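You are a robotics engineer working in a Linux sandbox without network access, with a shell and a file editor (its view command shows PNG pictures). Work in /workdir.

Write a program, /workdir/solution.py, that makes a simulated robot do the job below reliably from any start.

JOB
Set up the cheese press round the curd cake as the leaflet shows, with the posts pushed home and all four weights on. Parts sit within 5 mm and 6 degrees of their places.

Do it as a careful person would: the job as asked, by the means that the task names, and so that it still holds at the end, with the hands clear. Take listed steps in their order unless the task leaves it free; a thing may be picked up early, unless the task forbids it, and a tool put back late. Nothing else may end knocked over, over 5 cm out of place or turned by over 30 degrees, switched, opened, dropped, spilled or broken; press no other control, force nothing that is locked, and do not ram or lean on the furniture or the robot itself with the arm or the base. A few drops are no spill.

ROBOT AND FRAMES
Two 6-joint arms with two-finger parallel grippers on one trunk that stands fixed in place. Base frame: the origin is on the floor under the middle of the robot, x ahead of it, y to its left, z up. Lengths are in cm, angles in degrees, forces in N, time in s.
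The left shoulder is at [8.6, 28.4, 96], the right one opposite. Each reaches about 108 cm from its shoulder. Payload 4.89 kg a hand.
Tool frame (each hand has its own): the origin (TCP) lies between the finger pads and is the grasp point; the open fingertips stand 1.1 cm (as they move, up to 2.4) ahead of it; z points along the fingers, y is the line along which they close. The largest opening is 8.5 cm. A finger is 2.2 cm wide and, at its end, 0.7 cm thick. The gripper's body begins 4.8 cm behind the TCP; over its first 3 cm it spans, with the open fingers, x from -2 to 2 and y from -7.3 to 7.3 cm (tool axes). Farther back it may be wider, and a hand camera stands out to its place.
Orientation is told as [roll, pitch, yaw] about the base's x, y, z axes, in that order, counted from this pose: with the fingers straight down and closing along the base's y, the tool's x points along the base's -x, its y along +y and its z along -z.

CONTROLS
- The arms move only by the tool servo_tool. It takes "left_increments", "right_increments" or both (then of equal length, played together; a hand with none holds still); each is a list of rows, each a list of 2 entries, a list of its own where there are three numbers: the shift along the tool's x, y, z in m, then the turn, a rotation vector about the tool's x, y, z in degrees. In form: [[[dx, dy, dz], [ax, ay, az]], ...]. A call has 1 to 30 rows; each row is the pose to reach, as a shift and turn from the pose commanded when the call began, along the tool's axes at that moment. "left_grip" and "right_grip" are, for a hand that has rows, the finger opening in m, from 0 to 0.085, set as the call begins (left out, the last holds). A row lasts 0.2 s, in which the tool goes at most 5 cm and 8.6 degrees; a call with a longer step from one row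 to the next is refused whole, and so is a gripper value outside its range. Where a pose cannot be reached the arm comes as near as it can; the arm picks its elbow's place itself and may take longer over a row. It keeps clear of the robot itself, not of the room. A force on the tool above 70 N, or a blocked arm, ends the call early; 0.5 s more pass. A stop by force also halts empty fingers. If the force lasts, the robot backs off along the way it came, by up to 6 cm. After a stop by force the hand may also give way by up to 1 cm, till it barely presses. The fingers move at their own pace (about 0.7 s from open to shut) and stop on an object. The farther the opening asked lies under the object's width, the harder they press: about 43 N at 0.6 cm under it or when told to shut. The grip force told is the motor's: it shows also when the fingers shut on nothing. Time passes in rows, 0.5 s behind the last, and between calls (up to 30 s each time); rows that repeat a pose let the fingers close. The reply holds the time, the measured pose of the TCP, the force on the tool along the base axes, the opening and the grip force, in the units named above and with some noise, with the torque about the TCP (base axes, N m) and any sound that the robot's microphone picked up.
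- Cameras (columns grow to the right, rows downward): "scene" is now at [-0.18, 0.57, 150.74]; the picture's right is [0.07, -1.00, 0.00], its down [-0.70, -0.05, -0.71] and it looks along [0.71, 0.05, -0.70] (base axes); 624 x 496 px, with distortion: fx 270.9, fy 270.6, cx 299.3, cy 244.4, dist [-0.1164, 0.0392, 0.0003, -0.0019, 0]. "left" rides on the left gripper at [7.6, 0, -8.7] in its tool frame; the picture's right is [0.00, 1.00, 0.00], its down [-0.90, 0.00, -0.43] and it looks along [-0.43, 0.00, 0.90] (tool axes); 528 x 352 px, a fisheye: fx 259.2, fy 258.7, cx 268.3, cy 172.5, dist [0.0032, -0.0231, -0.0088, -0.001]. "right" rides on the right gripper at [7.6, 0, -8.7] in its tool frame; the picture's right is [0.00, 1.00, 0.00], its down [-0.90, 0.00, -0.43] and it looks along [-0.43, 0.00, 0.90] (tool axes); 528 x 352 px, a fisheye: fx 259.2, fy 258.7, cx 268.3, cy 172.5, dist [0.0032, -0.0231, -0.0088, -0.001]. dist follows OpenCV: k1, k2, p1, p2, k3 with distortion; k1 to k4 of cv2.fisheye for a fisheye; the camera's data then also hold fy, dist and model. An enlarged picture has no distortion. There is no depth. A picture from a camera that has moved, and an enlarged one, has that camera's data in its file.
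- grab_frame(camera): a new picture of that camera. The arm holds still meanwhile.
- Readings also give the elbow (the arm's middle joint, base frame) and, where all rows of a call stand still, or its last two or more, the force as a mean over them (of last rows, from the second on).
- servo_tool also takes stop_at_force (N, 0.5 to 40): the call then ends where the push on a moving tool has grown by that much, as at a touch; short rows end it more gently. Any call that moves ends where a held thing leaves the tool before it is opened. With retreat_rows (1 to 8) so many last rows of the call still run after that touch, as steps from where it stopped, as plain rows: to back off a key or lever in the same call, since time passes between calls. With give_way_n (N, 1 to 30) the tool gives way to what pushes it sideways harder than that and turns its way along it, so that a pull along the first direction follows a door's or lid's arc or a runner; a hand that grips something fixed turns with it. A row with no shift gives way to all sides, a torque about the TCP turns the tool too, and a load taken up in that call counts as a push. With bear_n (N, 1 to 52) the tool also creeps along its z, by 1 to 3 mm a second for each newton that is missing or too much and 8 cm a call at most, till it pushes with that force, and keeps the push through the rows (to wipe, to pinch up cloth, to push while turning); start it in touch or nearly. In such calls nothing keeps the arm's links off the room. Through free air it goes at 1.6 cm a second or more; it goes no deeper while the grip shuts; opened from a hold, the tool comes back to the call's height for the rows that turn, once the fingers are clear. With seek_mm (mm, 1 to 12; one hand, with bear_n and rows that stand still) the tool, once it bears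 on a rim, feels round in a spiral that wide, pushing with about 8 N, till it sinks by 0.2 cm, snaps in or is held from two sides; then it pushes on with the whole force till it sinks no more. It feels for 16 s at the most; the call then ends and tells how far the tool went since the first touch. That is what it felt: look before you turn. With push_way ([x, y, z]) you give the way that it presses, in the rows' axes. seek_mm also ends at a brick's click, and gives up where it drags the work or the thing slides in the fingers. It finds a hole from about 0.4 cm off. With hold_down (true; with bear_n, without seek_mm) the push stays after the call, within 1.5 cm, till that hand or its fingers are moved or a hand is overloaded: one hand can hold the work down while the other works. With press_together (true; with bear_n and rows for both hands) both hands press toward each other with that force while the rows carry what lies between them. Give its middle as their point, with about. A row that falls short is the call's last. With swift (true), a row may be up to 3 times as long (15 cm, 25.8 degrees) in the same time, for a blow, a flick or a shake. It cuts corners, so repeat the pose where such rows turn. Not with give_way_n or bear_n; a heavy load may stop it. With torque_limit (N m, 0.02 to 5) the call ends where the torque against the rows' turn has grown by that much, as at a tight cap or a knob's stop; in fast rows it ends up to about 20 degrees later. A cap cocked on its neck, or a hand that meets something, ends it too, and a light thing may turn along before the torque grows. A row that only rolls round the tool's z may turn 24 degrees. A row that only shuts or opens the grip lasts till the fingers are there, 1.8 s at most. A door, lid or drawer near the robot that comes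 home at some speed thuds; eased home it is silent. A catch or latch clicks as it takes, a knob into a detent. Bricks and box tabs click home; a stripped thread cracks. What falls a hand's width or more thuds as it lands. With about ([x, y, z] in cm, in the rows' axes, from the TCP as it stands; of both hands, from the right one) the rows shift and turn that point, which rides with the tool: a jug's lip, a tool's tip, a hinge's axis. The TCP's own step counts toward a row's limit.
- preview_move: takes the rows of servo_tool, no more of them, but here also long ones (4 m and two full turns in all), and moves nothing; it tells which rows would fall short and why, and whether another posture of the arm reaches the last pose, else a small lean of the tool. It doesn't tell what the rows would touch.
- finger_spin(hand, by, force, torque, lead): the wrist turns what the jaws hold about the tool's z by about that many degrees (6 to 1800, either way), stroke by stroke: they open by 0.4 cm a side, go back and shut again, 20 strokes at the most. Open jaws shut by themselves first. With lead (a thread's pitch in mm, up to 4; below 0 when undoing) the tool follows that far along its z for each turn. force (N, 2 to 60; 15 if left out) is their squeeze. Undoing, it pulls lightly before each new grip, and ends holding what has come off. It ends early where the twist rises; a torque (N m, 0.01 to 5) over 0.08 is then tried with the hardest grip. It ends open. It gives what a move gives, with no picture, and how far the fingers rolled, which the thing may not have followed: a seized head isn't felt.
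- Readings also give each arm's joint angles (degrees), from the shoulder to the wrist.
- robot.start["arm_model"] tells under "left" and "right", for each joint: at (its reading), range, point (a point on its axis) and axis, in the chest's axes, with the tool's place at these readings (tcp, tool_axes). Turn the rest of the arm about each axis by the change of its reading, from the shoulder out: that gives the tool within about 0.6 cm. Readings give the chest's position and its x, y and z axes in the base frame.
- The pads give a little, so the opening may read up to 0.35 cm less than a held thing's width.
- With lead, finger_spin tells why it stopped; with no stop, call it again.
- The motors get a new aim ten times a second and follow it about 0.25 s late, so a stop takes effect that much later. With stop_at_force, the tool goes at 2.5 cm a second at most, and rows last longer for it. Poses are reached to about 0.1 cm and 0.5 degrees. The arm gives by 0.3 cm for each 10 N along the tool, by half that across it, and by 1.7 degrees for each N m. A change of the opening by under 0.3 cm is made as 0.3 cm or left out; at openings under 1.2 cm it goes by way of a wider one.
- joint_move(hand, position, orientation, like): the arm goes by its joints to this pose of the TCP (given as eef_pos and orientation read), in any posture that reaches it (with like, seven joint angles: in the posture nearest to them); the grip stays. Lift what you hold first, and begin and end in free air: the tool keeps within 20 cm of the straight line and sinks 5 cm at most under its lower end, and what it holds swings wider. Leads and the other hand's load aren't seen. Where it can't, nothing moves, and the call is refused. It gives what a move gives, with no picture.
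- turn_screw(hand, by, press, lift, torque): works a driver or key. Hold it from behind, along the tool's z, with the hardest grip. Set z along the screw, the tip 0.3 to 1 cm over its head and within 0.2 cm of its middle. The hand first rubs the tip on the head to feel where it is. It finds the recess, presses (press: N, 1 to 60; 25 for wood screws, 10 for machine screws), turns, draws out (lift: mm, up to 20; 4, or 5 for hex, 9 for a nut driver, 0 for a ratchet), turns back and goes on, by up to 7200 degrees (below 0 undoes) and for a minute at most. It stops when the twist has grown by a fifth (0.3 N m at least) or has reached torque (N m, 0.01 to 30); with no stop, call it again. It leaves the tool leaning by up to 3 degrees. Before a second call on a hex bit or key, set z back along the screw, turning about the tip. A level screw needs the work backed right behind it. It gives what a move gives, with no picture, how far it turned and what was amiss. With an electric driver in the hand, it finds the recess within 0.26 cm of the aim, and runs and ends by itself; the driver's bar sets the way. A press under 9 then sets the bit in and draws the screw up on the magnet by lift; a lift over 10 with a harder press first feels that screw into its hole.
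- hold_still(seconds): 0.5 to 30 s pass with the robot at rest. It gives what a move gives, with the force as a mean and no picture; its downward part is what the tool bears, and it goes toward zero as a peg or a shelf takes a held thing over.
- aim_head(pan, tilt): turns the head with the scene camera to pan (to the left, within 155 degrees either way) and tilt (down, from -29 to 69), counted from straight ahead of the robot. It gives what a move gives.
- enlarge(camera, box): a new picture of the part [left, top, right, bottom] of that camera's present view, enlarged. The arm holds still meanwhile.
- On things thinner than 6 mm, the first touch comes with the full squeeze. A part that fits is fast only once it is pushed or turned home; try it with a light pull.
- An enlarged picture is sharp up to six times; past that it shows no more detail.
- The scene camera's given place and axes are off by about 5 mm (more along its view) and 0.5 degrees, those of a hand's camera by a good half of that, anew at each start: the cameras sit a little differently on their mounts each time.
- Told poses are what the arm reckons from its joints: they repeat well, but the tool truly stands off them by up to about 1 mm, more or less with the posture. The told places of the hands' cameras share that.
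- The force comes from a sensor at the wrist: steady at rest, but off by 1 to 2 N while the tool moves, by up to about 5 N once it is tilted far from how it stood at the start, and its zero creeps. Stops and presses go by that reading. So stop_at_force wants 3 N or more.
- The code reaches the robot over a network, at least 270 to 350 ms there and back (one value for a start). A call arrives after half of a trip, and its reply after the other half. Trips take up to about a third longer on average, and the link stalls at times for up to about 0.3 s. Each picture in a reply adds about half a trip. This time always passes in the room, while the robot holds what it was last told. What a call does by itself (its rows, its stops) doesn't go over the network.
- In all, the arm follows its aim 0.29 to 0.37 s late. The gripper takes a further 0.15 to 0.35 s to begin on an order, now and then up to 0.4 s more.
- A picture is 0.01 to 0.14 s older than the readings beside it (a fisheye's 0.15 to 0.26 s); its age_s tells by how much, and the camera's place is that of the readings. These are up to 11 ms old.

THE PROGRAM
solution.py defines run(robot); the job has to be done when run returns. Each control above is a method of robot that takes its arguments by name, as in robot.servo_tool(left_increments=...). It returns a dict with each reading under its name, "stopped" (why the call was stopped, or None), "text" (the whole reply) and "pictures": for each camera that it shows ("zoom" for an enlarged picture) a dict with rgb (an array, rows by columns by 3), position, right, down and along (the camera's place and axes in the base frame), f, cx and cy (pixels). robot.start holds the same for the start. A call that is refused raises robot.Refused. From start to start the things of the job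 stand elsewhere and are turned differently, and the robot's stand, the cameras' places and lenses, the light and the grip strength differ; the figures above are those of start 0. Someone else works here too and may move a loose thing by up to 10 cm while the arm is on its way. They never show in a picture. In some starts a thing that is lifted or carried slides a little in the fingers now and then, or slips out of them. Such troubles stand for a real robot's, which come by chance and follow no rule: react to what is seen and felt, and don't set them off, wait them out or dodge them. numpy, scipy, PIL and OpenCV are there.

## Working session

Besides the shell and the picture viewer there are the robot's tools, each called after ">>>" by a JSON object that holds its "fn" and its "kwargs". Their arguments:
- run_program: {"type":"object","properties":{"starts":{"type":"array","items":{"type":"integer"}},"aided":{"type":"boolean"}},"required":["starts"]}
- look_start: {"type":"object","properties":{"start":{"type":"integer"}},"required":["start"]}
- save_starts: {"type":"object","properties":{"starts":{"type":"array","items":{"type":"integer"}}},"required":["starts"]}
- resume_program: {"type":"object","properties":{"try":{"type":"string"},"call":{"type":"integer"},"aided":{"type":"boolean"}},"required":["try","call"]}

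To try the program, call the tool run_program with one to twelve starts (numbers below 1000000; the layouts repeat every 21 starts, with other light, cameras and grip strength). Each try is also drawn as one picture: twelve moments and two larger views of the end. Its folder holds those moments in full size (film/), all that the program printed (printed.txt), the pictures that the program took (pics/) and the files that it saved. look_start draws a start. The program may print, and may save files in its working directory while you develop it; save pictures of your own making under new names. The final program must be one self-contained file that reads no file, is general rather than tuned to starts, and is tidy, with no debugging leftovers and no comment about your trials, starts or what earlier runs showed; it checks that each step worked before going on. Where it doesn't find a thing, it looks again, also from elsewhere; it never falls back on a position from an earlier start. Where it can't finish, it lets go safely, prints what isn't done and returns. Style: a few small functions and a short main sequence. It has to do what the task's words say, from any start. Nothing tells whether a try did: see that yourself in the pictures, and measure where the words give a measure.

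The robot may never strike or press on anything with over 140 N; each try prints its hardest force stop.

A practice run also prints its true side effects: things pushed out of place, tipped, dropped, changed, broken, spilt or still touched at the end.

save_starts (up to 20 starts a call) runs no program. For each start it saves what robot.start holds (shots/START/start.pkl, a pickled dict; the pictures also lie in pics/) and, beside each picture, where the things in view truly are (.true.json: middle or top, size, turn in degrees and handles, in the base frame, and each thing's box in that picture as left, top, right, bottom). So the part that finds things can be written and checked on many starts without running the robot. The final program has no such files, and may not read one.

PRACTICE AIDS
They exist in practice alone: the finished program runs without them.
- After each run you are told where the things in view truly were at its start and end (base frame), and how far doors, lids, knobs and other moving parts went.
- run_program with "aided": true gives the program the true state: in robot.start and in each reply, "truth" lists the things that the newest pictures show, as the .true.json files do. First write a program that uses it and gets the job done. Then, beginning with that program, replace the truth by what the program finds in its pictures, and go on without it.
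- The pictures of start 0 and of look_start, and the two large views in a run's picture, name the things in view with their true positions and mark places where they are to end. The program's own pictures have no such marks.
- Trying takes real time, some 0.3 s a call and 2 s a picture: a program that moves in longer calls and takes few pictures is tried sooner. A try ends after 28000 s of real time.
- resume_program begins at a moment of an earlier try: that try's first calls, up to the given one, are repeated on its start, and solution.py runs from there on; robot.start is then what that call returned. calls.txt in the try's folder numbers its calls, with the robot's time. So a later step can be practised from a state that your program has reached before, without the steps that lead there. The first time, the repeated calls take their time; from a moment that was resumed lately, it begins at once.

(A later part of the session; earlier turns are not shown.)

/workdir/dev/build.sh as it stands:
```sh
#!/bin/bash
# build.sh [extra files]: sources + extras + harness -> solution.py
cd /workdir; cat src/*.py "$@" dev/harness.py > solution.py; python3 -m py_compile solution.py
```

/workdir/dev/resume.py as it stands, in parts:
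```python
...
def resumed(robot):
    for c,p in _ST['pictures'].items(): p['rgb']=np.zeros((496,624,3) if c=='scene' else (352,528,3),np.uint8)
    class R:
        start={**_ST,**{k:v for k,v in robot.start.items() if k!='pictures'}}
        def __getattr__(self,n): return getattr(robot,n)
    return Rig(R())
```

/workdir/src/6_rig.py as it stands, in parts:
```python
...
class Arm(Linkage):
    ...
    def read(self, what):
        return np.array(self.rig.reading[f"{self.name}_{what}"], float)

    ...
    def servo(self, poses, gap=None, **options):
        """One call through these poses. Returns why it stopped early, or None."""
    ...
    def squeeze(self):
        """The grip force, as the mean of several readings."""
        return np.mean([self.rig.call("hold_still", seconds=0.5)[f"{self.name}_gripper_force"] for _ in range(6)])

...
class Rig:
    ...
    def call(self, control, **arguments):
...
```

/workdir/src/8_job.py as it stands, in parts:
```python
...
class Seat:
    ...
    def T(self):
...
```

>>> {"fn": "run_program", "kwargs": {"starts": [62,74,75,76,77,78,79,80,81,82,83,84], "aided": false}}

```text
start 62: the program ran to its end; ended at 1309 s after 609 calls; force stops 0; side effects: none; picture: runs/072_start62/film.png
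truly, at the start (base frame, cm): press base middle [81.5, 9.9, 76.0], turned -79.0 degrees; whey pan middle [105.0, 33.7, 75.0], turned -88.0 degrees; curd cake middle [86.0, 36.2, 76.9], turned 94.0 degrees; cheese mould middle [66.4, 31.9, 77.7], turned -136.0 degrees; follower middle [97.3, 20.0, 75.8], turned -143.0 degrees; pusher block middle [85.1, -5.5, 76.5], turned 77.0 degrees; top board middle [91.2, -20.4, 80.1], turned 96.0 degrees; large weight middle [67.9, 10.0, 75.4], turned 2.0 degrees; large weight middle [64.1, -19.2, 75.4], turned -3.0 degrees; small weight middle [77.5, -8.3, 75.0], turned -71.0 degrees; small weight middle [69.7, -32.3, 75.0], turned -93.0 degrees; press post middle [75.1, 49.2, 84.4], turned -55.0 degrees; press post middle [80.1, 52.6, 84.4], turned -55.0 degrees; press post middle [78.5, 44.3, 84.4], turned -55.0 degrees; press post middle [83.5, 47.7, 84.4], turned -55.0 degrees
truly, at the end (base frame, cm): press base middle [81.5, 9.9, 76.0], turned -79.0 degrees; whey pan middle [81.5, 9.9, 78.2], turned -111.0 degrees; cheese mould middle [81.4, 9.9, 81.3], turned -149.0 degrees; follower middle [81.4, 9.9, 84.7], turned -155.0 degrees; pusher block middle [81.4, 9.9, 86.6], turned 87.0 degrees; top board middle [81.5, 9.9, 95.2], turned 101.0 degrees; large weight middle [81.5, 9.9, 94.8], turned 7.0 degrees; large weight middle [81.5, 9.8, 92.0], turned 19.0 degrees; small weight middle [81.6, 9.9, 99.3], turned -61.0 degrees; small weight middle [81.6, 9.8, 97.2], turned -65.0 degrees; press post middle [87.8, 4.4, 84.6], turned -91.0 degrees; press post middle [77.8, 2.5, 84.6], turned -90.0 degrees; press post middle [85.3, 17.4, 84.6], turned -73.0 degrees; press post middle [75.3, 15.4, 84.6], turned -79.0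 degrees
The cheese press is set up.

start 74: the program ran to its end; ended at 1248 s after 595 calls; force stops 0; side effects: none; picture: runs/072_start74/film.png
truly, at the start (base frame, cm): press base middle [81.0, -5.0, 76.0], turned -90.0 degrees; whey pan middle [66.0, 2.7, 75.0], turned -12.0 degrees; curd cake middle [94.4, 11.7, 76.5], turned -52.0 degrees; cheese mould middle [68.6, 28.7, 77.7], turned -59.0 degrees; follower middle [96.4, -9.7, 75.8], turned 139.0 degrees; pusher block middle [70.0, -41.8, 76.5], turned -65.0 degrees; top board middle [94.4, -29.1, 80.1], turned 90.0 degrees; large weight middle [73.4, -25.5, 75.4], turned 115.0 degrees; large weight middle [80.3, -39.7, 75.4], turned 162.0 degrees; small weight middle [96.8, -46.0, 75.0], turned 144.0 degrees; small weight middle [82.5, -29.2, 75.0], turned -3.0 degrees; press post middle [82.4, 38.3, 84.4], turned -71.0 degrees; press post middle [88.0, 40.3, 84.4], turned -71.0 degrees; press post middle [84.3, 32.6, 84.4], turned -71.0 degrees; press post middle [90.0, 34.6, 84.4], turned -71.0 degrees
truly, at the end (base frame, cm): press base middle [81.0, -5.0, 76.0], turned -90.0 degrees; whey pan middle [81.0, -5.0, 78.2], turned -26.0 degrees; curd cake middle [81.0, -5.0, 80.4], turned -65.0 degrees; cheese mould middle [80.9, -5.0, 81.3], turned -83.0 degrees; pusher block middle [80.9, -5.1, 86.6], turned -41.0 degrees; top board middle [81.0, -5.0, 95.2], turned 90.0 degrees; large weight middle [81.0, -5.0, 92.0], turned 127.0 degrees; large weight middle [81.1, -5.1, 94.8], turned -174.0 degrees; small weight middle [81.1, -5.0, 99.3], turned 174.0 degrees; small weight middle [81.1, -5.0, 97.2], turned 21.0 degrees; press post middle [86.1, -11.6, 84.6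], turned -108.0 degrees; press post middle [75.9, -11.6, 84.6], turned -108.0 degrees; press post middle [86.1, 1.6, 84.6], turned -90.0 degrees; press post middle [75.9, 1.6, 84.6], turned -96.0 degrees
The cheese press is set up.

start 75: the program ran to its end; ended at 1408 s after 638 calls; force stops 0; side effects: none; picture: runs/072_start75/film.png
truly, at the start (base frame, cm): press base middle [81.6, -0.5, 76.0], turned -90.0 degrees; whey pan middle [65.6, 19.3, 75.0], turned -2.0 degrees; curd cake middle [64.9, 30.0, 76.5], turned 99.0 degrees; cheese mould middle [74.4, 30.5, 77.7], turned 172.0 degrees; follower middle [66.2, 4.7, 75.8], turned 129.0 degrees; pusher block middle [68.7, -13.2, 76.5], turned 105.0 degrees; top board middle [83.2, -25.2, 80.1], turned -90.0 degrees; large weight middle [66.1, -28.2, 75.4], turned -133.0 degrees; large weight middle [100.7, -41.5, 75.4], turned -69.0 degrees; small weight middle [66.1, -42.7, 75.0], turned 87.0 degrees; small weight middle [74.5, -43.0, 75.0], turned 72.0 degrees; press post middle [85.9, 33.7, 84.4], turned -84.0 degrees; press post middle [91.9, 34.3, 84.4], turned -84.0 degrees; press post middle [86.6, 27.7, 84.4], turned -84.0 degrees; press post middle [92.5, 28.3, 84.4], turned -84.0 degrees
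truly, at the end (base frame, cm): press base middle [81.6, -0.5, 76.0], turned -90.0 degrees; whey pan middle [81.6, -0.5, 78.2], turned -18.0 degrees; curd cake middle [81.6, -0.5, 80.4], turned 74.0 degrees; cheese mould middle [81.6, -0.6, 81.3], turned 159.0 degrees; follower middle [81.5, -0.6, 84.7], turned 123.0 degrees; pusher block middle [81.6, -0.6, 86.6], turned 123.0 degrees; top board middle [81.5, -0.5, 95.2], turned -90.0 degrees; large weight middle [81.4, -0.5, 92.0], turned -110.0 degrees; large weight middle [81.5, -0.5, 94.8], turned -40.0 degrees; small weight middle [81.4, -0.4, 97.2], turned 117.0 degrees; small weight middle [81.4, -0.6, 99.3], turned 101.0 degrees; press post middle [86.7, 6.0, 84.6], turned -103.0 degrees; press post middle [76.5, 6.1, 84.6], turned -103.0 degrees; press post middle [86.6, -7.2, 84.6], turned -109.0 degrees; press post middle [76.4, -7.1, 84.6], turned -108.0 degrees
Trouble with the mould: the mould is not where it was seen.
The cheese press is set up.

start 76: the program ran to its end; ended at 1717 s after 780 calls; force stops 0; side effects: none; picture: runs/072_start76/film.png
truly, at the start (base frame, cm): press base middle [81.0, 3.2, 76.0], turned -92.0 degrees; whey pan middle [97.8, -1.2, 75.0], turned 54.0 degrees; curd cake middle [91.6, 27.3, 76.9], turned 6.0 degrees; cheese mould middle [69.3, 36.2, 77.7], turned 83.0 degrees; follower middle [69.4, -12.9, 75.8], turned 9.0 degrees; pusher block middle [71.6, 16.4, 76.5], turned 9.0 degrees; top board middle [90.5, -43.9, 80.1], turned 169.0 degrees; large weight middle [79.9, -12.1, 75.4], turned 114.0 degrees; large weight middle [62.8, -21.9, 75.4], turned 5.0 degrees; small weight middle [68.8, -42.3, 75.0], turned -103.0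 degrees; small weight middle [77.6, -30.4, 75.0], turned -96.0 degrees; press post middle [84.7, 44.5, 84.4], turned -117.0 degrees; press post middle [90.0, 41.8, 84.4], turned -117.0 degrees; press post middle [82.0, 39.1, 84.4], turned -117.0 degrees; press post middle [87.3, 36.4, 84.4], turned -117.0 degrees
truly, at the end (base frame, cm): press base middle [81.0, 3.2, 76.0], turned -92.0 degrees; whey pan middle [81.0, 3.2, 78.2], turned 58.0 degrees; curd cake middle [81.0, 3.3, 80.4], turned -23.0 degrees; cheese mould middle [81.1, 3.3, 81.3], turned 56.0 degrees; follower middle [81.1, 3.3, 84.7], turned 18.0 degrees; pusher block middle [81.1, 3.3, 86.6], turned 1.0 degrees; top board middle [81.0, 3.2, 95.2], turned -92.0 degrees; large weight middle [81.0, 3.1, 94.8], turned 124.0 degrees; large weight middle [81.0, 3.1, 92.0], turned 26.0 degrees; small weight middle [80.9, 3.2, 97.2], turned -75.0 degrees; small weight middle [80.9, 3.2, 99.3], turned -80.0 degrees; press post middle [85.9, -3.6, 84.6], turned -153.0 degrees; press post middle [75.7, -3.2, 84.6], turned -152.0 degrees; press post middle [86.4, 9.6, 84.6], turned -133.0 degrees; press post middle [76.2, 10.0, 84.6], turned -140.0 degrees
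Trouble with the curd: the curd is not where it was seen.
Trouble with the small weight: the right arm did not get to its goal: stopped in row 9 (right hand): the held thing left the tool; the commanded pose is now the measured one.
Trouble with the small weight: the right arm did not get to its goal: stopped in row 8 (right hand): the held thing left the tool; the commanded pose is now the measured one.
The cheese press is set up.

start 77: the program ran to its end; ended at 1335 s after 606 calls; force stops 0; side effects: none; picture: runs/072_start77/film.png
truly, at the start (base frame, cm): press base middle [91.6, -14.0, 76.0], turned -133.0 degrees; whey pan middle [71.3, 26.0, 75.0], turned -69.0 degrees; curd cake middle [88.8, 11.7, 76.9], turned -41.0 degrees; cheese mould middle [101.9, 22.0, 77.7], turned 105.0 degrees; follower middle [71.0, 6.6, 75.8], turned -12.0 degrees; pusher block middle [72.8, -8.8, 76.5], turned 34.0 degrees; top board middle [89.5, -38.0, 80.1], turned 12.0 degrees; large weight middle [72.6, -24.3, 75.4], turned -61.0 degrees; large weight middle [68.7, -37.3, 75.4], turned -145.0 degrees; small weight middle [90.9, -58.3, 75.0], turned -8.0 degrees; small weight middle [70.5, -52.7, 75.0], turned -48.0 degrees; press post middle [84.0, 32.0, 84.4], turned -90.0 degrees; press post middle [90.0, 32.0, 84.4], turned -90.0 degrees; press post middle [84.0, 26.0, 84.4], turned -90.0 degrees; press post middle [90.0, 26.0, 84.4], turned -90.0 degrees
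truly, at the end (base frame, cm): press base middle [91.6, -14.0, 76.0], turned -133.0 degrees; whey pan middle [91.6, -14.0, 78.2], turned -102.0 degrees; curd cake middle [91.5, -14.0, 80.4], turned -48.0 degrees; cheese mould middle [91.7, -14.0, 81.3], turned 109.0 degrees; follower middle [91.6, -14.0, 84.7], turned -33.0 degrees; pusher block middle [91.6, -14.0, 86.6], turned 26.0 degrees; top board middle [91.6, -13.9, 95.2], turned 47.0 degrees; large weight middle [91.5, -13.8, 94.8], turned -56.0 degrees; large weight middle [91.5, -13.9, 92.0], turned -127.0 degrees; small weight middle [91.6, -13.9, 99.3], turned 20.0 degrees; small weight middle [91.5, -13.9, 97.2], turned -19.0 degrees; press post middle [92.4, -5.7, 84.6], turned -115.0 degrees; press post middle [83.3, -15.2, 84.6], turned -121.0 degrees; press post middle [99.8, -12.7, 84.6], turned -108.0 degrees; press post middle [90.8, -22.3, 84.6], turned -103.0 degrees
The cheese press is set up.

start 78: the program ran to its end; ended at 1364 s after 597 calls; force stops 0; side effects: none; picture: runs/072_start78/film.png
truly, at the start (base frame, cm): press base middle [89.4, 6.7, 76.0], turned -27.0 degrees; whey pan middle [68.6, 25.0, 75.0], turned -87.0 degrees; curd cake middle [98.4, 41.1, 76.5], turned 4.0 degrees; cheese mould middle [69.8, 38.8, 77.7], turned -162.0 degrees; follower middle [66.2, 14.0, 75.8], turned -110.0 degrees; pusher block middle [71.4, -14.0, 76.5], turned -33.0 degrees; top board middle [89.9, -17.2, 80.1], turned -55.0 degrees; large weight middle [71.6, -3.5, 75.4], turned 101.0 degrees; large weight middle [65.9, -26.7, 75.4], turned -114.0 degrees; small weight middle [97.8, -39.5, 75.0], turned -60.0 degrees; small weight middle [88.4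, -36.3, 75.0], turned -135.0 degrees; press post middle [82.9, 46.6, 84.4], turned -87.0 degrees; press post middle [88.9, 46.9, 84.4], turned -87.0 degrees; press post middle [83.2, 40.6, 84.4], turned -87.0 degrees; press post middle [89.2, 40.9, 84.4], turned -87.0 degrees
truly, at the end (base frame, cm): press base middle [89.4, 6.7, 76.0], turned -27.0 degrees; whey pan middle [89.4, 6.7, 78.2], turned -95.0 degrees; curd cake middle [89.4, 6.6, 80.4], turned 1.0 degrees; cheese mould middle [89.5, 6.7, 81.3], turned 170.0 degrees; follower middle [89.5, 6.7, 84.7], turned -119.0 degrees; pusher block middle [89.6, 6.8, 86.6], turned -17.0 degrees; top board middle [89.4, 6.6, 95.2], turned -27.0 degrees; large weight middle [89.4, 6.6, 94.8], turned 110.0 degrees; large weight middle [89.4, 6.6, 92.0], turned -87.0 degrees; small weight middle [89.4, 6.6, 99.3], turned -34.0 degrees; small weight middle [89.4, 6.7, 97.2], turned -103.0 degrees; press post middle [97.6, 8.2, 84.6], turned -112.0 degrees; press post middle [85.9, 14.2, 84.6], turned -106.0 degrees; press post middle [92.9, -0.9, 84.6], turned -118.0 degrees; press post middle [81.2, 5.2, 84.6], turned -111.0 degrees
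The cheese press is set up.

start 79: the program ran to its end; ended at 1481 s after 654 calls; force stops 0; side effects: none; picture: runs/072_start79/film.png
truly, at the start (base frame, cm): press base middle [87.0, -3.4, 76.0], turned 102.0 degrees; whey pan middle [68.8, 12.6, 75.0], turned -105.0 degrees; curd cake middle [80.3, 12.2, 76.9], turned -65.0 degrees; cheese mould middle [72.9, 32.7, 77.7], turned 44.0 degrees; follower middle [66.0, 0.0, 75.8], turned -102.0 degrees; pusher block middle [71.8, -10.1, 76.5], turned -23.0 degrees; top board middle [93.9, -25.5, 80.1], turned 2.0 degrees; large weight middle [74.6, -30.1, 75.4], turned 0.0 degrees; large weight middle [62.5, -32.6, 75.4], turned -39.0 degrees; small weight middle [70.7, -18.3, 75.0], turned 156.0 degrees; small weight middle [94.6, -39.8, 75.0], turned -107.0 degrees; press post middle [95.8, 35.3, 84.4], turned -104.0 degrees; press post middle [101.6, 33.8, 84.4], turned -104.0 degrees; press post middle [94.4, 29.5, 84.4], turned -104.0 degrees; press post middle [100.2, 28.0, 84.4], turned -104.0 degrees; curd saucer middle [86.0, 17.0, 74.3], turned -90.0 degrees
truly, at the end (base frame, cm): press base middle [87.0, -3.4, 76.0], turned 102.0 degrees; whey pan middle [87.1, -3.5, 78.2], turned -114.0 degrees; curd cake middle [87.1, -3.5, 80.4], turned -79.0 degrees; cheese mould middle [87.1, -3.4, 81.3], turned 20.0 degrees; follower middle [87.1, -3.5, 84.7], turned -90.0 degrees; pusher block middle [87.1, -3.4, 86.6], turned -17.0 degrees; top board middle [87.1, -3.4, 95.2], turned 101.0 degrees; large weight middle [87.1, -3.5, 94.8], turned 17.0 degrees; large weight middle [87.0, -3.5, 92.0], turned -23.0 degrees; small weight middle [87.0, -3.4, 97.2], turned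 161.0 degrees; small weight middle [87.1, -3.5, 99.3], turned -84.0 degrees; press post middle [90.7, 4.0, 84.6], turned -127.0 degrees; press post middle [80.7, 2.0, 84.6], turned -127.0 degrees; press post middle [93.4, -8.9, 84.6], turned -131.0 degrees; press post middle [83.4, -10.9, 84.6], turned -127.0 degrees
The cheese press is set up.

start 80: the program ran to its end; ended at 1255 s after 591 calls; force stops 0; side effects: none; picture: runs/072_start80/film.png
truly, at the start (base frame, cm): press base middle [79.4, 0.7, 76.0], turned 90.0 degrees; whey pan middle [68.7, 38.2, 75.0], turned 133.0 degrees; curd cake middle [87.1, 26.5, 76.9], turned 178.0 degrees; cheese mould middle [100.5, 44.5, 77.7], turned -139.0 degrees; follower middle [72.2, 20.2, 75.8], turned 80.0 degrees; pusher block middle [90.8, -4.1, 76.5], turned -99.0 degrees; top board middle [90.9, -20.7, 80.1], turned -77.0 degrees; large weight middle [65.8, -2.2, 75.4], turned 67.0 degrees; large weight middle [69.5, -24.8, 75.4], turned 167.0 degrees; small weight middle [70.8, -35.9, 75.0], turned 39.0 degrees; small weight middle [96.5, -38.1, 75.0], turned -43.0 degrees; press post middle [81.9, 50.3, 84.4], turned -105.0 degrees; press post middle [87.7, 48.7, 84.4], turned -105.0 degrees; press post middle [80.4, 44.5, 84.4], turned -105.0 degrees; press post middle [86.2, 42.9, 84.4], turned -105.0 degrees; post rack middle [84.0, 46.6, 76.2], turned -105.0 degrees
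truly, at the end (base frame, cm): press base middle [79.4, 0.7, 76.0], turned 90.0 degrees; whey pan middle [79.4, 0.7, 78.2], turned 102.0 degrees; curd cake middle [79.4, 0.8, 80.4], turned 159.0 degrees; cheese mould middle [79.5, 0.7, 81.3], turned -151.0 degrees; follower middle [79.5, 0.7, 84.7], turned 68.0 degrees; pusher block middle [79.5, 0.7, 86.6], turned -100.0 degrees; top board middle [79.4, 0.8, 95.2], turned -91.0 degrees; large weight middle [79.4, 0.7, 92.0], turned 72.0 degrees; large weight middle [79.4, 0.8, 94.8], turned -176.0 degrees; small weight middle [79.4, 0.8, 97.2], turned 68.0 degrees; small weight middle [79.4, 0.8, 99.3], turned -13.0 degrees; press post middle [84.5, -5.9, 84.6], turned -144.0 degrees; press post middle [74.3, -5.8, 84.6], turned -144.0 degrees; press post middle [84.6, 7.3, 84.6], turned -133.0 degrees; press post middle [74.4, 7.4, 84.6], turned -132.0 degrees
The cheese press is set up.

start 81: the program ran to its end; ended at 1517 s after 673 calls; force stops 0; side effects: none; picture: runs/072_start81/film.png
truly, at the start (base frame, cm): press base middle [93.5, -1.2, 76.0], turned -77.0 degrees; whey pan middle [67.6, 22.1, 75.0], turned 98.0 degrees; curd cake middle [75.0, 9.4, 76.5], turned -52.0 degrees; cheese mould middle [79.0, -2.2, 77.7], turned -179.0 degrees; follower middle [69.6, -4.5, 75.8], turned 122.0 degrees; pusher block middle [65.7, -35.4, 76.5], turned 57.0 degrees; top board middle [81.9, -45.8, 80.1], turned -82.0 degrees; large weight middle [87.0, -18.1, 75.4], turned -45.0 degrees; large weight middle [74.8, -25.9, 75.4], turned -114.0 degrees; small weight middle [72.0, -16.5, 75.0], turned -73.0 degrees; small weight middle [64.0, -27.5, 75.0], turned -23.0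 degrees; press post middle [88.0, 38.4, 84.4], turned -113.0 degrees; press post middle [93.5, 36.0, 84.4], turned -113.0 degrees; press post middle [85.6, 32.9, 84.4], turned -113.0 degrees; press post middle [91.1, 30.5, 84.4], turned -113.0 degrees
truly, at the end (base frame, cm): press base middle [93.5, -1.2, 76.0], turned -77.0 degrees; whey pan middle [93.5, -1.2, 78.2], turned 83.0 degrees; curd cake middle [93.6, -1.2, 80.4], turned -57.0 degrees; cheese mould middle [93.4, -1.2, 81.3], turned -177.0 degrees; follower middle [93.4, -1.2, 84.7], turned 117.0 degrees; pusher block middle [93.4, -1.3, 86.6], turned 83.0 degrees; top board middle [93.5, -1.2, 95.2], turned -76.0 degrees; large weight middle [93.5, -1.1, 94.8], turned -32.0 degrees; large weight middle [93.5, -1.2, 92.0], turned -100.0 degrees; small weight middle [93.4, -1.1, 99.3], turned -64.0 degrees; small weight middle [93.4, -1.1, 97.2], turned -2.0 degrees; press post middle [96.9, 6.4, 84.6], turned -137.0 degrees; press post middle [87.0, 4.1, 84.6], turned -136.0 degrees; press post middle [100.0, -6.4, 84.6], turned -139.0 degrees; press post middle [90.0, -8.8, 84.6], turned -144.0 degrees
Trouble with the pan: the right arm did not get to its goal: stopped in row 6 (right hand): the held thing left the tool; the commanded pose is now the measured one.
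The cheese press is set up.

start 82: the program ran to its end; ended at 1595 s after 696 calls; force stops 0; side effects: none; picture: runs/072_start82/film.png
truly, at the start (base frame, cm): press base middle [93.4, -5.0, 76.0], turned 9.0 degrees; whey pan middle [73.0, 4.8, 75.0], turned -99.0 degrees; curd cake middle [102.3, 33.4, 76.5], turned 77.0 degrees; cheese mould middle [68.7, 20.7, 77.7], turned -11.0 degrees; follower middle [76.9, -15.2, 75.8], turned -20.0 degrees; pusher block middle [76.1, -6.1, 76.5], turned -144.0 degrees; top board middle [86.2, -33.2, 80.1], turned -8.0 degrees; large weight middle [67.8, -26.7, 75.4], turned -141.0 degrees; large weight middle [88.6, -53.1, 75.4], turned -159.0 degrees; small weight middle [70.9, -38.7, 75.0], turned -53.0 degrees; small weight middle [66.4, -50.2, 75.0], turned 106.0 degrees; press post middle [78.9, 36.5, 84.4], turned -89.0 degrees; press post middle [84.9, 36.6, 84.4], turned -89.0 degrees; press post middle [79.0, 30.5, 84.4], turned -89.0 degrees; press post middle [85.0, 30.6, 84.4], turned -89.0 degrees
truly, at the end (base frame, cm): press base middle [93.4, -5.0, 76.0], turned 9.0 degrees; whey pan middle [93.4, -5.0, 78.2], turned -107.0 degrees; curd cake middle [93.5, -5.0, 80.4], turned 79.0 degrees; cheese mould middle [93.4, -4.9, 81.3], turned -29.0 degrees; follower middle [93.2, -4.9, 84.7], turned -21.0 degrees; pusher block middle [93.3, -4.9, 86.6], turned -129.0 degrees; top board middle [93.4, -5.1, 95.2], turned 9.0 degrees; large weight middle [93.3, -5.1, 92.0], turned -127.0 degrees; large weight middle [93.4, -5.1, 94.8], turned -129.0 degrees; small weight middle [93.4, -5.0, 99.3], turned -27.0 degrees; small weight middle [93.4, -5.1, 97.2], turned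 144.0 degrees; press post middle [100.7, -9.1, 84.6], turned -105.0 degrees; press post middle [87.7, -11.0, 84.6], turned -117.0 degrees; press post middle [99.2, 1.0, 84.6], turned -105.0 degrees; press post middle [86.1, -0.9, 84.6], turned -111.0 degrees
Trouble with the large weight: the right arm did not get to its goal: stopped in row 5 (right hand): the held thing left the tool; the commanded pose is now the measured one.
The cheese press is set up.

start 83: the program ran to its end; ended at 2431 s after 1118 calls; force stops 0; side effects: press curd broken; picture: runs/072_start83/film.png
truly, at the start (base frame, cm): press base middle [81.5, 9.9, 76.0], turned -79.0 degrees; whey pan middle [105.0, 33.7, 75.0], turned -88.0 degrees; curd cake middle [86.0, 36.2, 76.9], turned 94.0 degrees; cheese mould middle [66.4, 31.9, 77.7], turned -136.0 degrees; follower middle [97.3, 20.0, 75.8], turned -143.0 degrees; pusher block middle [85.1, -5.5, 76.5], turned 77.0 degrees; top board middle [91.2, -20.4, 80.1], turned 96.0 degrees; large weight middle [67.9, 10.0, 75.4], turned 2.0 degrees; large weight middle [64.1, -19.2, 75.4], turned -3.0 degrees; small weight middle [77.5, -8.3, 75.0], turned -71.0 degrees; small weight middle [69.7, -32.3, 75.0], turned -93.0 degrees; press post middle [75.1, 49.2, 84.4], turned -55.0 degrees; press post middle [80.1, 52.6, 84.4], turned -55.0 degrees; press post middle [78.5, 44.3, 84.4], turned -55.0 degrees; press post middle [83.5, 47.7, 84.4], turned -55.0 degrees; post rack middle [79.3, 48.4, 76.2], turned -55.0 degrees
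truly, at the end (base frame, cm): press base middle [81.5, 9.9, 76.0], turned -79.0 degrees; whey pan middle [81.5, 9.9, 78.2], turned -112.0 degrees; curd cake middle [81.5, 9.9, 80.4], turned 39.0 degrees; cheese mould middle [81.5, 9.9, 81.3], turned -149.0 degrees; pusher block middle [81.5, 10.0, 86.6], turned 87.0 degrees; top board middle [81.6, 10.0, 95.2], turned 101.0 degrees; large weight middle [81.6, 9.9, 94.8], turned -5.0 degrees; large weight middle [81.6, 9.9, 92.0], turned 20.0 degrees; small weight middle [81.6, 9.9, 99.3], turned -60.0 degrees; small weight middle [81.5, 9.9, 97.2], turned -65.0 degrees; press post middle [87.8, 4.4, 84.6], turned -80.0 degrees; press post middle [77.8, 2.5, 84.6], turned -90.0 degrees; press post middle [85.3, 17.4, 84.6], turned -73.0 degrees; press post middle [75.3, 15.4, 84.6], turned -79.0 degrees
Trouble with the curd: the curd does not sit in its place.
Trouble with the curd: the curd has left the hand.
Trouble with the curd: the curd has left the hand.
Trouble with the post: the left arm did not get to its goal: stopped in row 7 (left hand): the held thing left the tool; the commanded pose is now the measured one.
The cheese press is set up.

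start 84: the program ran to its end; ended at 1345 s after 602 calls; force stops 0; side effects: none; picture: runs/072_start84/film.png
truly, at the start (base frame, cm): press base middle [85.9, 7.6, 76.0], turned -91.0 degrees; whey pan middle [71.5, 29.2, 75.0], turned 86.0 degrees; curd cake middle [96.9, 38.0, 76.5], turned -106.0 degrees; cheese mould middle [104.2, 57.2, 77.7], turned 101.0 degrees; follower middle [66.3, 10.0, 75.8], turned 15.0 degrees; pusher block middle [72.1, 18.4, 76.5], turned 69.0 degrees; top board middle [91.0, -18.4, 80.1], turned -86.0 degrees; large weight middle [68.7, -14.9, 75.4], turned -170.0 degrees; large weight middle [80.0, -33.8, 75.4], turned 74.0 degrees; small weight middle [74.0, -0.1, 75.0], turned -96.0 degrees; small weight middle [65.4, -2.4, 75.0], turned 80.0 degrees; press post middle [77.6, 50.5, 84.4], turned -125.0 degrees; press post middle [82.5, 47.0, 84.4], turned -125.0 degrees; press post middle [74.1, 45.6, 84.4], turned -125.0 degrees; press post middle [79.0, 42.1, 84.4], turned -125.0 degrees; post rack middle [78.3, 46.3, 76.2], turned -125.0 degrees
truly, at the end (base frame, cm): press base middle [85.9, 7.6, 76.0], turned -91.0 degrees; whey pan middle [85.9, 7.6, 78.2], turned 70.0 degrees; curd cake middle [86.0, 7.7, 80.4], turned -136.0 degrees; cheese mould middle [86.0, 7.6, 81.3], turned 70.0 degrees; follower middle [86.0, 7.6, 84.7], turned 8.0 degrees; pusher block middle [85.9, 7.7, 86.6], turned 69.0 degrees; top board middle [85.9, 7.7, 95.2], turned -91.0 degrees; large weight middle [85.9, 7.6, 92.0], turned -153.0 degrees; large weight middle [85.9, 7.7, 94.8], turned 102.0 degrees; small weight middle [86.0, 7.6, 99.3], turned -85.0 degrees; small weight middle [86.0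, 7.7, 97.2], turned 85.0 degrees; press post middle [90.9, 1.0, 84.6], turned -163.0 degrees; press post middle [80.7, 1.1, 84.6], turned -157.0 degrees; press post middle [91.1, 14.2, 84.6], turned -151.0 degrees; press post middle [80.9, 14.3, 84.6], turned -145.0 degrees
The cheese press is set up.
```

```bash
cd /workdir && cp solution.py bak/solution_072.py
cat > dev/short.py <<'EOF'

STEPS=STEPS[:2]
EOF
dev/build.sh dev/short.py; cat dev/grips.py; cat dev/e13.py
```

```text
import re,sys,glob
for d in sys.argv[1:]:
    L=open(d+'/log.txt').read().split('\n'); on=False; out=[]; t0=0
    for l in L:
        m=re.match(r'\[\d+ ([\d.]+)\]',l)
        if not m: continue
        t=float(m[1])
        if 'STEP curd' in l: on=True
        if 'PUT' in l: on=False
        g=re.search(r"gap ([\d.]+) ([\d.-]+) \{'\w+_grip': (?:np.float64\()?([\d.]+)",l)
        if on and g and float(g[3])<0.06: out.append(f"{float(g[3])*100:.2f}>{g[1]}({g[2]}){'!' if 'left the' in l else ''}{t-t0:.1f}s")
        if on and 'squeeze' in l: out.append('SQ'+l.split()[-1])
        if on and 'TROUBLE' in l: out.append('TROUBLE')
        t0=t
    print(d.split('/')[-1],' '.join(out))
def run(robot):
    rig=resumed(robot); arm=min(rig.arms,key=lambda a:a.T[2,3]); h=arm.name; T0=arm.T
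    def curd(): return np.array([t['centre'] for t in rig.call('grab_frame',camera=h)['truth'] if t['name']=='curd cake'][0])
    def ask(g,n=3,wig=0):
        rows=[[[wig*(k%2==0)/100,0,0],[0,0,0]] for k in range(n)]
        r=rig.call('servo_tool',**{h+'_increments':rows,h+'_grip':g/100})
        f=r[h+'_gripper_force']
        return f"{round(r[h+'_finger_gap']*100)%500}{'!' if r['stopped'] or f>4 else ''}"
    def wait(): rig.call('hold_still',seconds=2)
    c0=curd(); res={}
    V={'go5.22':(5.8,[5.22]),'go5.32':(5.8,[5.32]),'d.25':(5.8,[5.51,-.25]),'d.22':(5.8,[5.51,-.22]),'d.3':(5.8,[5.51,-.3]),
       'wig':(5.8,[5.51,-.25],8,.05),'far5.22':(6.6,[5.22]),'5.4d.25':(5.7,[5.42,-.25])}
    for k in range(4):
        for name,(s,seq,*kw) in V.items():
            ask(6.6); arm.settle(shifted(T0,(curd()-c0)*[1,1,0])); ask(s); o=[]
            for g in seq:
                o.append(ask(g if g>0 else arm.gap+g,*kw)); wait()
            res.setdefault(name,[]).append('>'.join(o)+f'={round(arm.gap*100)%500}')
    for d,v in res.items(): print(d,*v)
    ask(7)
```

>>> {"fn": "run_program", "kwargs": {"starts": [83], "aided": true}}

```text
start 83: the program ran to its end; ended at 317 s after 141 calls; force stops 0; side effects: none; picture: runs/073_start83/film.png
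truly, at the start (base frame, cm): press base middle [81.5, 9.9, 76.0], turned -79.0 degrees; whey pan middle [105.0, 33.7, 75.0], turned -88.0 degrees; curd cake middle [86.0, 36.2, 76.9], turned 94.0 degrees; cheese mould middle [66.4, 31.9, 77.7], turned -136.0 degrees; follower middle [97.3, 20.0, 75.8], turned -143.0 degrees; pusher block middle [85.1, -5.5, 76.5], turned 77.0 degrees; top board middle [91.2, -20.4, 80.1], turned 96.0 degrees; large weight middle [67.9, 10.0, 75.4], turned 2.0 degrees; large weight middle [64.1, -19.2, 75.4], turned -3.0 degrees; small weight middle [77.5, -8.3, 75.0], turned -71.0 degrees; small weight middle [69.7, -32.3, 75.0], turned -93.0 degrees; press post middle [75.1, 49.2, 84.4], turned -55.0 degrees; press post middle [80.1, 52.6, 84.4], turned -55.0 degrees; press post middle [78.5, 44.3, 84.4], turned -55.0 degrees; press post middle [83.5, 47.7, 84.4], turned -55.0 degrees; post rack middle [79.3, 48.4, 76.2], turned -55.0 degrees
truly, at the end (base frame, cm): press base middle [81.5, 9.9, 76.0], turned -79.0 degrees; whey pan middle [81.5, 9.8, 78.2], turned -112.0 degrees; curd cake middle [81.4, 9.8, 80.4], turned 65.0 degrees; cheese mould middle [66.4, 31.9, 77.7], turned -136.0 degrees; follower middle [97.3, 20.0, 75.8], turned -143.0 degrees; pusher block middle [85.1, -5.5, 76.5], turned 77.0 degrees; top board middle [91.2, -20.4, 80.1], turned 96.0 degrees; large weight middle [67.9, 10.0, 75.4], turned 2.0 degrees; large weight middle [64.1, -19.2, 75.4], turned -3.0 degrees; small weight middle [77.5, -8.3, 75.0], turned -71.0 degrees; small weight middle [69.7, -32.3, 75.0], turned -93.0 degrees; press post middle [75.1, 49.2, 84.4], turned -55.0 degrees; press post middle [80.1, 52.6, 84.4], turned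 -55.0 degrees; press post middle [78.5, 44.3, 84.4], turned -55.0 degrees; press post middle [83.5, 47.7, 84.4], turned -55.0 degrees
The cheese press is set up.
```

```bash
cd /workdir && python3 dev/grips.py runs/073_start83; python3 - <<'EOF'
L=[l.split() for l in open('/workdir/runs/072_start83/calls.txt')]
t0=0; out=''
for l in L[:680]:
    n,t,k=int(l[0]),float(l[1]),l[3]; d=t-t0; t0=t
    if n>=78:
        c={'servo_tool':f's{d:.1f} ','hold_still':'H' if d>2 else 'h','enlarge':'e'}.get(k,k)
        out+=(f'\n{n}@{t:.0f}: ' if n%40==0 or n==78 else '')+c
print(out)
EOF
ls runs/072_start83/pics | grep png | head -120 | tr '\n' ' '
```

```text
073_start83 5.80>5.79(0.0)1.9s 5.54>5.52(0.2)2.1s 5.27>5.15(1.5)4.6s 4.90>4.99(5.2)!5.0s SQ1.03 5.80>5.79(0.5)1.9s 5.54>5.47(0.1)1.5s 5.22>5.2(0.3)4.5s 4.95>4.88(1.3)4.9s SQ1.72

78@210: ee
80@211: eees4.3 s1.9 s4.1 es1.6 s4.5 es2.1 s2.0 s2.1 Hs1.6 Hs2.0 Hhhhhhhs2.1 s1.9 s1.6 Hs1.6 Hs2.1 Hhhhhhhs2.0 s1.9 
120@287: s1.5 Hs1.5 Hs2.1 Hhhhhhhs2.0 s1.9 s1.6 Hs1.5 Hs1.7 Hhhhhhhs2.1 s1.9 s1.6 Hs1.6 Hs2.0 Hhhhhhh
160@361: s2.0 s1.9 s1.5 Hs1.6 Hs1.7 Hhhhhhhs1.9 s2.0 s1.5 Hs1.6 Hs2.1 Hhhhhhhs2.8 hhhhhhs3.5 eees2.6 
200@429: eees2.1 s4.1 s1.9 s2.8 eees5.6 s4.3 s2.0 s2.4 s3.2 s1.5 eeeees4.7 s2.0 s4.6 es1.6 s1.4 s1.3 s4.5 es1.6 s1.9 s2.0 s1.5 Hs1.6 Hs1.6 Hh
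240@506: hhhhhs1.9 s2.0 s1.5 Hs1.5 Hs1.6 Hhhhhhhs2.2 s1.9 s1.6 Hs1.6 Hs1.5 Hhhhhhhs2.0 s2.0 s1.5 Hs1.7 Hs2.0 
280@580: Hhhhhhhs2.3 s1.9 s1.5 Hs1.6 Hs2.2 Hhhhhhhs2.1 s2.0 s1.5 Hs1.6 Hs2.1 Hhhhhhhs2.0 s1.8 s1.5 Hs1.6 
320@653: Hs1.9 Hhhhhhhhhhhhhs2.7 s1.7 eees3.7 s1.3 s1.4 eees3.1 s2.3 s1.3 eees3.4 s3.1 s1.4 hhhhh
360@712: hs3.9 hhhhhhhhhhhhs4.8 s2.1 s2.5 s3.1 s1.6 eeeees3.7 s5.0 s3.7 es3.9 s5.2 s3.7 es3.4 es4.7 s5.2 s5.1 s3.1 s3.2 s5.3 
400@809: s3.8 es4.0 s5.1 s3.9 es3.6 es4.7 s5.4 s5.3 s3.2 s29.2 s4.9 s2.0 s4.5 es1.5 s4.5 es1.9 s1.8 s1.5 Hs1.7 Hs2.1 Hhhhhhhs2.8 s1.3 eees4.0 
440@929: s1.3 s1.3 hhhhhhs3.9 hhhhhhhhhhhhs4.6 s2.0 s5.1 s5.1 s3.2 s1.6 eeeees3.7 s5.0 s3.7 es3.9 s5.2 s3.8 e
480@1013: s3.3 es4.8 s5.1 s5.2 s3.2 s3.1 s5.4 s3.8 es4.0 s5.2 s3.7 es3.3 es4.7 s5.4 s5.3 s3.1 s28.2 s4.9 s1.8 s5.1 es1.6 s4.5 es1.9 s1.9 s1.5 Hs1.6 Hs2.0 Hhhhh
520@1151: hhs2.1 s2.0 s1.5 Hs1.6 Hs2.0 Hhhhhhhs2.7 s1.6 hhhhhheees5.0 s1.4 eees2.3 s1.4 s4.1 s1.9 s2.8 eee
560@1218: s4.2 s5.3 s1.9 s5.2 s5.1 s3.2 eeeees5.5 s5.1 s1.6 s5.9 es1.5 s1.4 s1.3 s4.8 es1.5 s1.4 s1.3 s2.1 s3.0 s3.6 eees2.2 eees7.8 s3.9 s1.9 s2.9 ee
600@1305: es2.5 s5.2 s1.9 s5.3 s5.1 s3.1 eeeees4.5 s2.6 s4.9 es1.5 s4.6 es1.6 s2.6 s2.7 s3.0 eees2.5 s1.4 eees6.0 s1.9 s2.8 eees5.2 s2.7 s2.5 
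640@1391: s3.1 s1.6 eeeees5.3 s5.4 s2.1 s5.0 es1.5 s1.4 s1.4 s4.6 es2.3 s2.8 s2.9 eees2.2 s1.4 eees2.0 s1.3 s5.6 s1.9 s2.7 eees2.3 s5.1 s2.2 s5.3 
680@1472: s5.4 
000_left.png 000_right.png 000_scene.png 010_scene.png 011_zoom.png 012_zoom.png 013_zoom.png 016_zoom.png 021_zoom.png 024_zoom.png 034_zoom.png 039_zoom.png 042_zoom.png 050_zoom.png 051_zoom.png 055_zoom.png 056_zoom.png 057_zoom.png 058_zoom.png 059_zoom.png 066_zoom.png 070_zoom.png 079_zoom.png 080_zoom.png 081_zoom.png 083_zoom.png 084_zoom.png 085_zoom.png 090_zoom.png 091_zoom.png 092_zoom.png 099_zoom.png 1000_zoom.png 1001_zoom.png 1003_zoom.png 1004_zoom.png 1005_zoom.png 100_zoom.png 1010_zoom.png 1011_zoom.png 1012_zoom.png 1019_zoom.png 101_zoom.png 1020_zoom.png 1021_zoom.png 1022_zoom.png 1023_zoom.png 1028_zoom.png 1033_zoom.png 103_zoom.png 1040_zoom.png 1041_zoom.png 1042_zoom.png 1045_zoom.png 1046_zoom.png 1047_zoom.png 104_zoom.png 1053_zoom.png 1054_zoom.png 1055_zoom.png 1062_zoom.png 1063_zoom.png 1064_zoom.png 1065_zoom.png 1066_zoom.png 1070_zoom.png 1074_zoom.png 1080_zoom.png 1081_zoom.png 1082_zoom.png 1085_zoom.png 1086_zoom.png 1087_zoom.png 1094_zoom.png 1095_zoom.png 1096_zoom.png 109_zoom.png 1102_zoom.png 1103_zoom.png 1104_zoom.png 1105_zoom.png 1106_zoom.png 1111_zoom.png 1115_zoom.png 1123_zoom.png 1124_zoom.png 1125_zoom.png 1127_zoom.png 1128_zoom.png 1129_zoom.png 112_zoom.png 1134_zoom.png 1135_zoom.png 1136_zoom.png 1144_zoom.png 1145_zoom.png 1146_zoom.png 1147_zoom.png 1148_zoom.png 1152_zoom.png 1155_zoom.png 1160_zoom.png 1161_zoom.png 1162_zoom.png 1165_zoom.png 1166_zoom.png 1167_zoom.png 1173_zoom.png 1174_zoom.png 1175_zoom.png 1181_zoom.png 1182_zoom.png 1183_zoom.png 1184_zoom.png 1185_zoom.png 230_zoom.png 231_zoom.png 232_zoom.png 234_zoom.png 235_zoom.png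 
```

```bash
cd /workdir && sed -n 86,96p runs/072_start83/calls.txt; cat > dev/e14.py <<'EOF'
def run(robot):
    rig=resumed(robot); arm=min(rig.arms,key=lambda a:a.T[2,3]); h=arm.name
    def curd(): return [(t['centre'],t['tilt'],t['size']) for t in rig.call('grab_frame',camera=h)['truth'] if t['name']=='curd cake'][0]
    print(h,arm.T[:3,3],arm.read('orientation'),arm.gap)
    def ask(g):
        st=arm.servo([arm.T]*3,g); f=arm.read('gripper_force')
        return f"{g:.2f}>{arm.gap:.2f}({f}){'!' if st else ''}"
    for start in 5.6+np.array([0.2, 0.2, 0.1, 0.1, 0, 0, -0.1]):
        ask(6.6); o=[ask(start)]
        for _ in range(3):
            o.append(ask(arm.gap-.25)); rig.call('hold_still',seconds=2); o[-1]+=f"..{arm.gap:.2f}"
        print(*o,'SQ',round(arm.squeeze(),2),arm.gap)
    print(curd())
EOF
dev/build.sh dev/resume.py dev/e14.py
```

```text
86 222.5 s enlarge
87 224.1 s servo_tool
88 228.6 s servo_tool
89 229.0 s enlarge
90 231.1 s servo_tool
91 233.1 s servo_tool
92 235.2 s servo_tool
93 238.1 s hold_still
94 239.7 s servo_tool
95 242.5 s hold_still
96 244.5 s servo_tool
```

>>> {"fn": "resume_program", "kwargs": {"try": "072_start83", "call": 89, "aided": true}}

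```text
start 83: the program ran to its end; ended at 411 s after 99 calls; force stops 0; side effects: press curd is still touched; picture: runs/074_start83/film.png
truly, at the start (base frame, cm): press base middle [81.5, 9.9, 76.0], turned -79.0 degrees; whey pan middle [105.0, 33.7, 75.0], turned -88.0 degrees; curd cake middle [86.0, 36.2, 76.9], turned 94.0 degrees; cheese mould middle [66.4, 31.9, 77.7], turned -136.0 degrees; follower middle [97.3, 20.0, 75.8], turned -143.0 degrees; pusher block middle [85.1, -5.5, 76.5], turned 77.0 degrees; top board middle [91.2, -20.4, 80.1], turned 96.0 degrees; large weight middle [67.9, 10.0, 75.4], turned 2.0 degrees; large weight middle [64.1, -19.2, 75.4], turned -3.0 degrees; small weight middle [77.5, -8.3, 75.0], turned -71.0 degrees; small weight middle [69.7, -32.3, 75.0], turned -93.0 degrees; press post middle [75.1, 49.2, 84.4], turned -55.0 degrees; press post middle [80.1, 52.6, 84.4], turned -55.0 degrees; press post middle [78.5, 44.3, 84.4], turned -55.0 degrees; press post middle [83.5, 47.7, 84.4], turned -55.0 degrees; post rack middle [79.3, 48.4, 76.2], turned -55.0 degrees
truly, at the end (base frame, cm): press base middle [81.5, 9.9, 76.0], turned -79.0 degrees; whey pan middle [81.5, 9.9, 78.2], turned -112.0 degrees; curd cake middle [86.2, 36.6, 76.9], turned 94.0 degrees; cheese mould middle [66.4, 31.9, 77.7], turned -136.0 degrees; follower middle [97.3, 20.0, 75.8], turned -143.0 degrees; pusher block middle [85.1, -5.5, 76.5], turned 77.0 degrees; top board middle [91.2, -20.4, 80.1], turned 96.0 degrees; large weight middle [67.9, 10.0, 75.4], turned 2.0 degrees; large weight middle [64.1, -19.2, 75.4], turned -3.0 degrees; small weight middle [77.5, -8.3, 75.0], turned -71.0 degrees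; small weight middle [69.7, -32.3, 75.0], turned -93.0 degrees; press post middle [75.1, 49.2, 84.4], turned -55.0 degrees; press post middle [80.1, 52.6, 84.4], turned -55.0 degrees; press post middle [78.5, 44.3, 84.4], turned -55.0 degrees; press post middle [83.5, 47.7, 84.4], turned -55.0 degrees; curd saucer middle [83.1, 30.1, 74.3], turned -90.0 degrees
left [85.85 36.1  78.51] [   0.2   28.4 -120.2] 7.28
5.80>5.79(0.2) 5.54>5.52(0.0)..5.52 5.27>5.25(1.2)..5.25 5.00>5.12(2.0)!..5.09 SQ 1.03 5.09
5.80>5.76(0.1) 5.51>5.47(0.0)..5.47 5.22>5.20(1.1)..5.20 4.95>5.04(1.2)!..5.04 SQ 0.95 5.04
5.70>5.73(0.1) 5.48>5.44(0.1)..5.44 5.19>5.15(0.6)..5.15 4.90>4.83(2.4)..4.83 SQ 1.9 4.83
5.70>5.73(0.0) 5.48>5.44(0.1)..5.44 5.19>5.15(0.9)..5.15 4.90>4.99(1.1)!..4.96 SQ 1.18 4.96
5.60>5.68(0.1) 5.43>5.36(0.0)..5.36 5.11>5.09(0.8)..5.12 4.87>4.83(1.6)..4.83 SQ 1.67 4.83
5.60>5.63(0.0) 5.38>5.36(0.0)..5.36 5.11>5.09(1.0)..5.09 4.84>4.93(1.2)!..4.93 SQ 1.42 4.93
5.50>5.47(0.0) 5.22>5.25(0.5)..5.25 5.00>4.96(1.7)..4.96 4.71>4.83(1.5)!..4.80 SQ 1.2 4.8
([86.2, 36.6, 76.9], 10, [5.6, 5.6, 5.0])
```

```bash
cd /workdir && cat > solution.py <<'EOF'
def run(robot):
    s = robot.start
    print({k: s[k] for k in ("left_eef_pos", "left_orientation", "left_finger_gap", "left_gripper_force") if k in s}, s.get("stopped"), s.get("heard"))
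    r = robot.grab_frame(camera="left")
    print([(t["centre"], t.get("tilt"), t["size"]) for t in r["truth"] if t["name"] == "curd cake"])
EOF
python3 - <<'EOF'
import glob,json
from PIL import Image
import sys; sys.path.insert(0,'/workdir/dev')
fs=sorted([f for f in glob.glob('/workdir/runs/072_start83/pics/*_zoom.png')],key=lambda f:int(f.split('/')[-1].split('_')[0]))
print([int(f.split('/')[-1].split('_')[0]) for f in fs][28:110])
EOF
```

```text
[100, 101, 103, 104, 109, 112, 230, 231, 232, 234, 235, 236, 242, 243, 244, 252, 253, 254, 255, 256, 260, 266, 380, 381, 382, 386, 387, 388, 392, 393, 394, 424, 425, 426, 427, 428, 432, 436, 438, 447, 452, 454, 464, 467, 485, 486, 487, 517, 518, 519, 520, 521, 525, 529, 531, 540, 544, 546, 556, 559, 597, 598, 599, 602, 603, 604, 611, 612, 613, 620, 621, 622, 623, 624, 629, 635, 642, 643, 644, 646, 647, 648]
```

>>> {"fn": "resume_program", "kwargs": {"try": "072_start83", "call": 188, "aided": true}}

```text
start 83: the program ran to its end; ended at 414 s after 1 calls; force stops 0; side effects: press curd broken; press curd is still touched; picture: runs/075_start83/film.png
truly, at the start (base frame, cm): press base middle [81.5, 9.9, 76.0], turned -79.0 degrees; whey pan middle [105.0, 33.7, 75.0], turned -88.0 degrees; curd cake middle [86.0, 36.2, 76.9], turned 94.0 degrees; cheese mould middle [66.4, 31.9, 77.7], turned -136.0 degrees; follower middle [97.3, 20.0, 75.8], turned -143.0 degrees; pusher block middle [85.1, -5.5, 76.5], turned 77.0 degrees; top board middle [91.2, -20.4, 80.1], turned 96.0 degrees; large weight middle [67.9, 10.0, 75.4], turned 2.0 degrees; large weight middle [64.1, -19.2, 75.4], turned -3.0 degrees; small weight middle [77.5, -8.3, 75.0], turned -71.0 degrees; small weight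 middle [69.7, -32.3, 75.0], turned -93.0 degrees; press post middle [75.1, 49.2, 84.4], turned -55.0 degrees; press post middle [80.1, 52.6, 84.4], turned -55.0 degrees; press post middle [78.5, 44.3, 84.4], turned -55.0 degrees; press post middle [83.5, 47.7, 84.4], turned -55.0 degrees; post rack middle [79.3, 48.4, 76.2], turned -55.0 degrees
truly, at the end (base frame, cm): press base middle [81.5, 9.9, 76.0], turned -79.0 degrees; whey pan middle [81.5, 9.9, 78.2], turned -112.0 degrees; curd cake middle [86.2, 36.6, 83.8], turned 94.0 degrees; cheese mould middle [66.4, 31.9, 77.7], turned -136.0 degrees; follower middle [97.3, 20.0, 75.8], turned -143.0 degrees; pusher block middle [85.1, -5.5, 76.5], turned 77.0 degrees; top board middle [91.2, -20.4, 80.1], turned 96.0 degrees; large weight middle [67.9, 10.0, 75.4], turned 2.0 degrees; large weight middle [64.1, -19.2, 75.4], turned -3.0 degrees; small weight middle [77.5, -8.3, 75.0], turned -71.0 degrees; small weight middle [69.7, -32.3, 75.0], turned -93.0 degrees; press post middle [75.1, 49.2, 84.4], turned -55.0 degrees; press post middle [80.1, 52.6, 84.4], turned -55.0 degrees; press post middle [78.5, 44.3, 84.4], turned -55.0 degrees; press post middle [83.5, 47.7, 84.4], turned -55.0 degrees; curd saucer middle [83.1, 30.2, 74.3], turned -91.0 degrees
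{'left_eef_pos': [85.9, 36.12, 85.37], 'left_orientation': [0.1, 28.2, -120.2], 'left_finger_gap': 4.72, 'left_gripper_force': 0.9} None None
[([86.2, 36.6, 83.8], 10, [5.6, 5.6, 5.0])]
```

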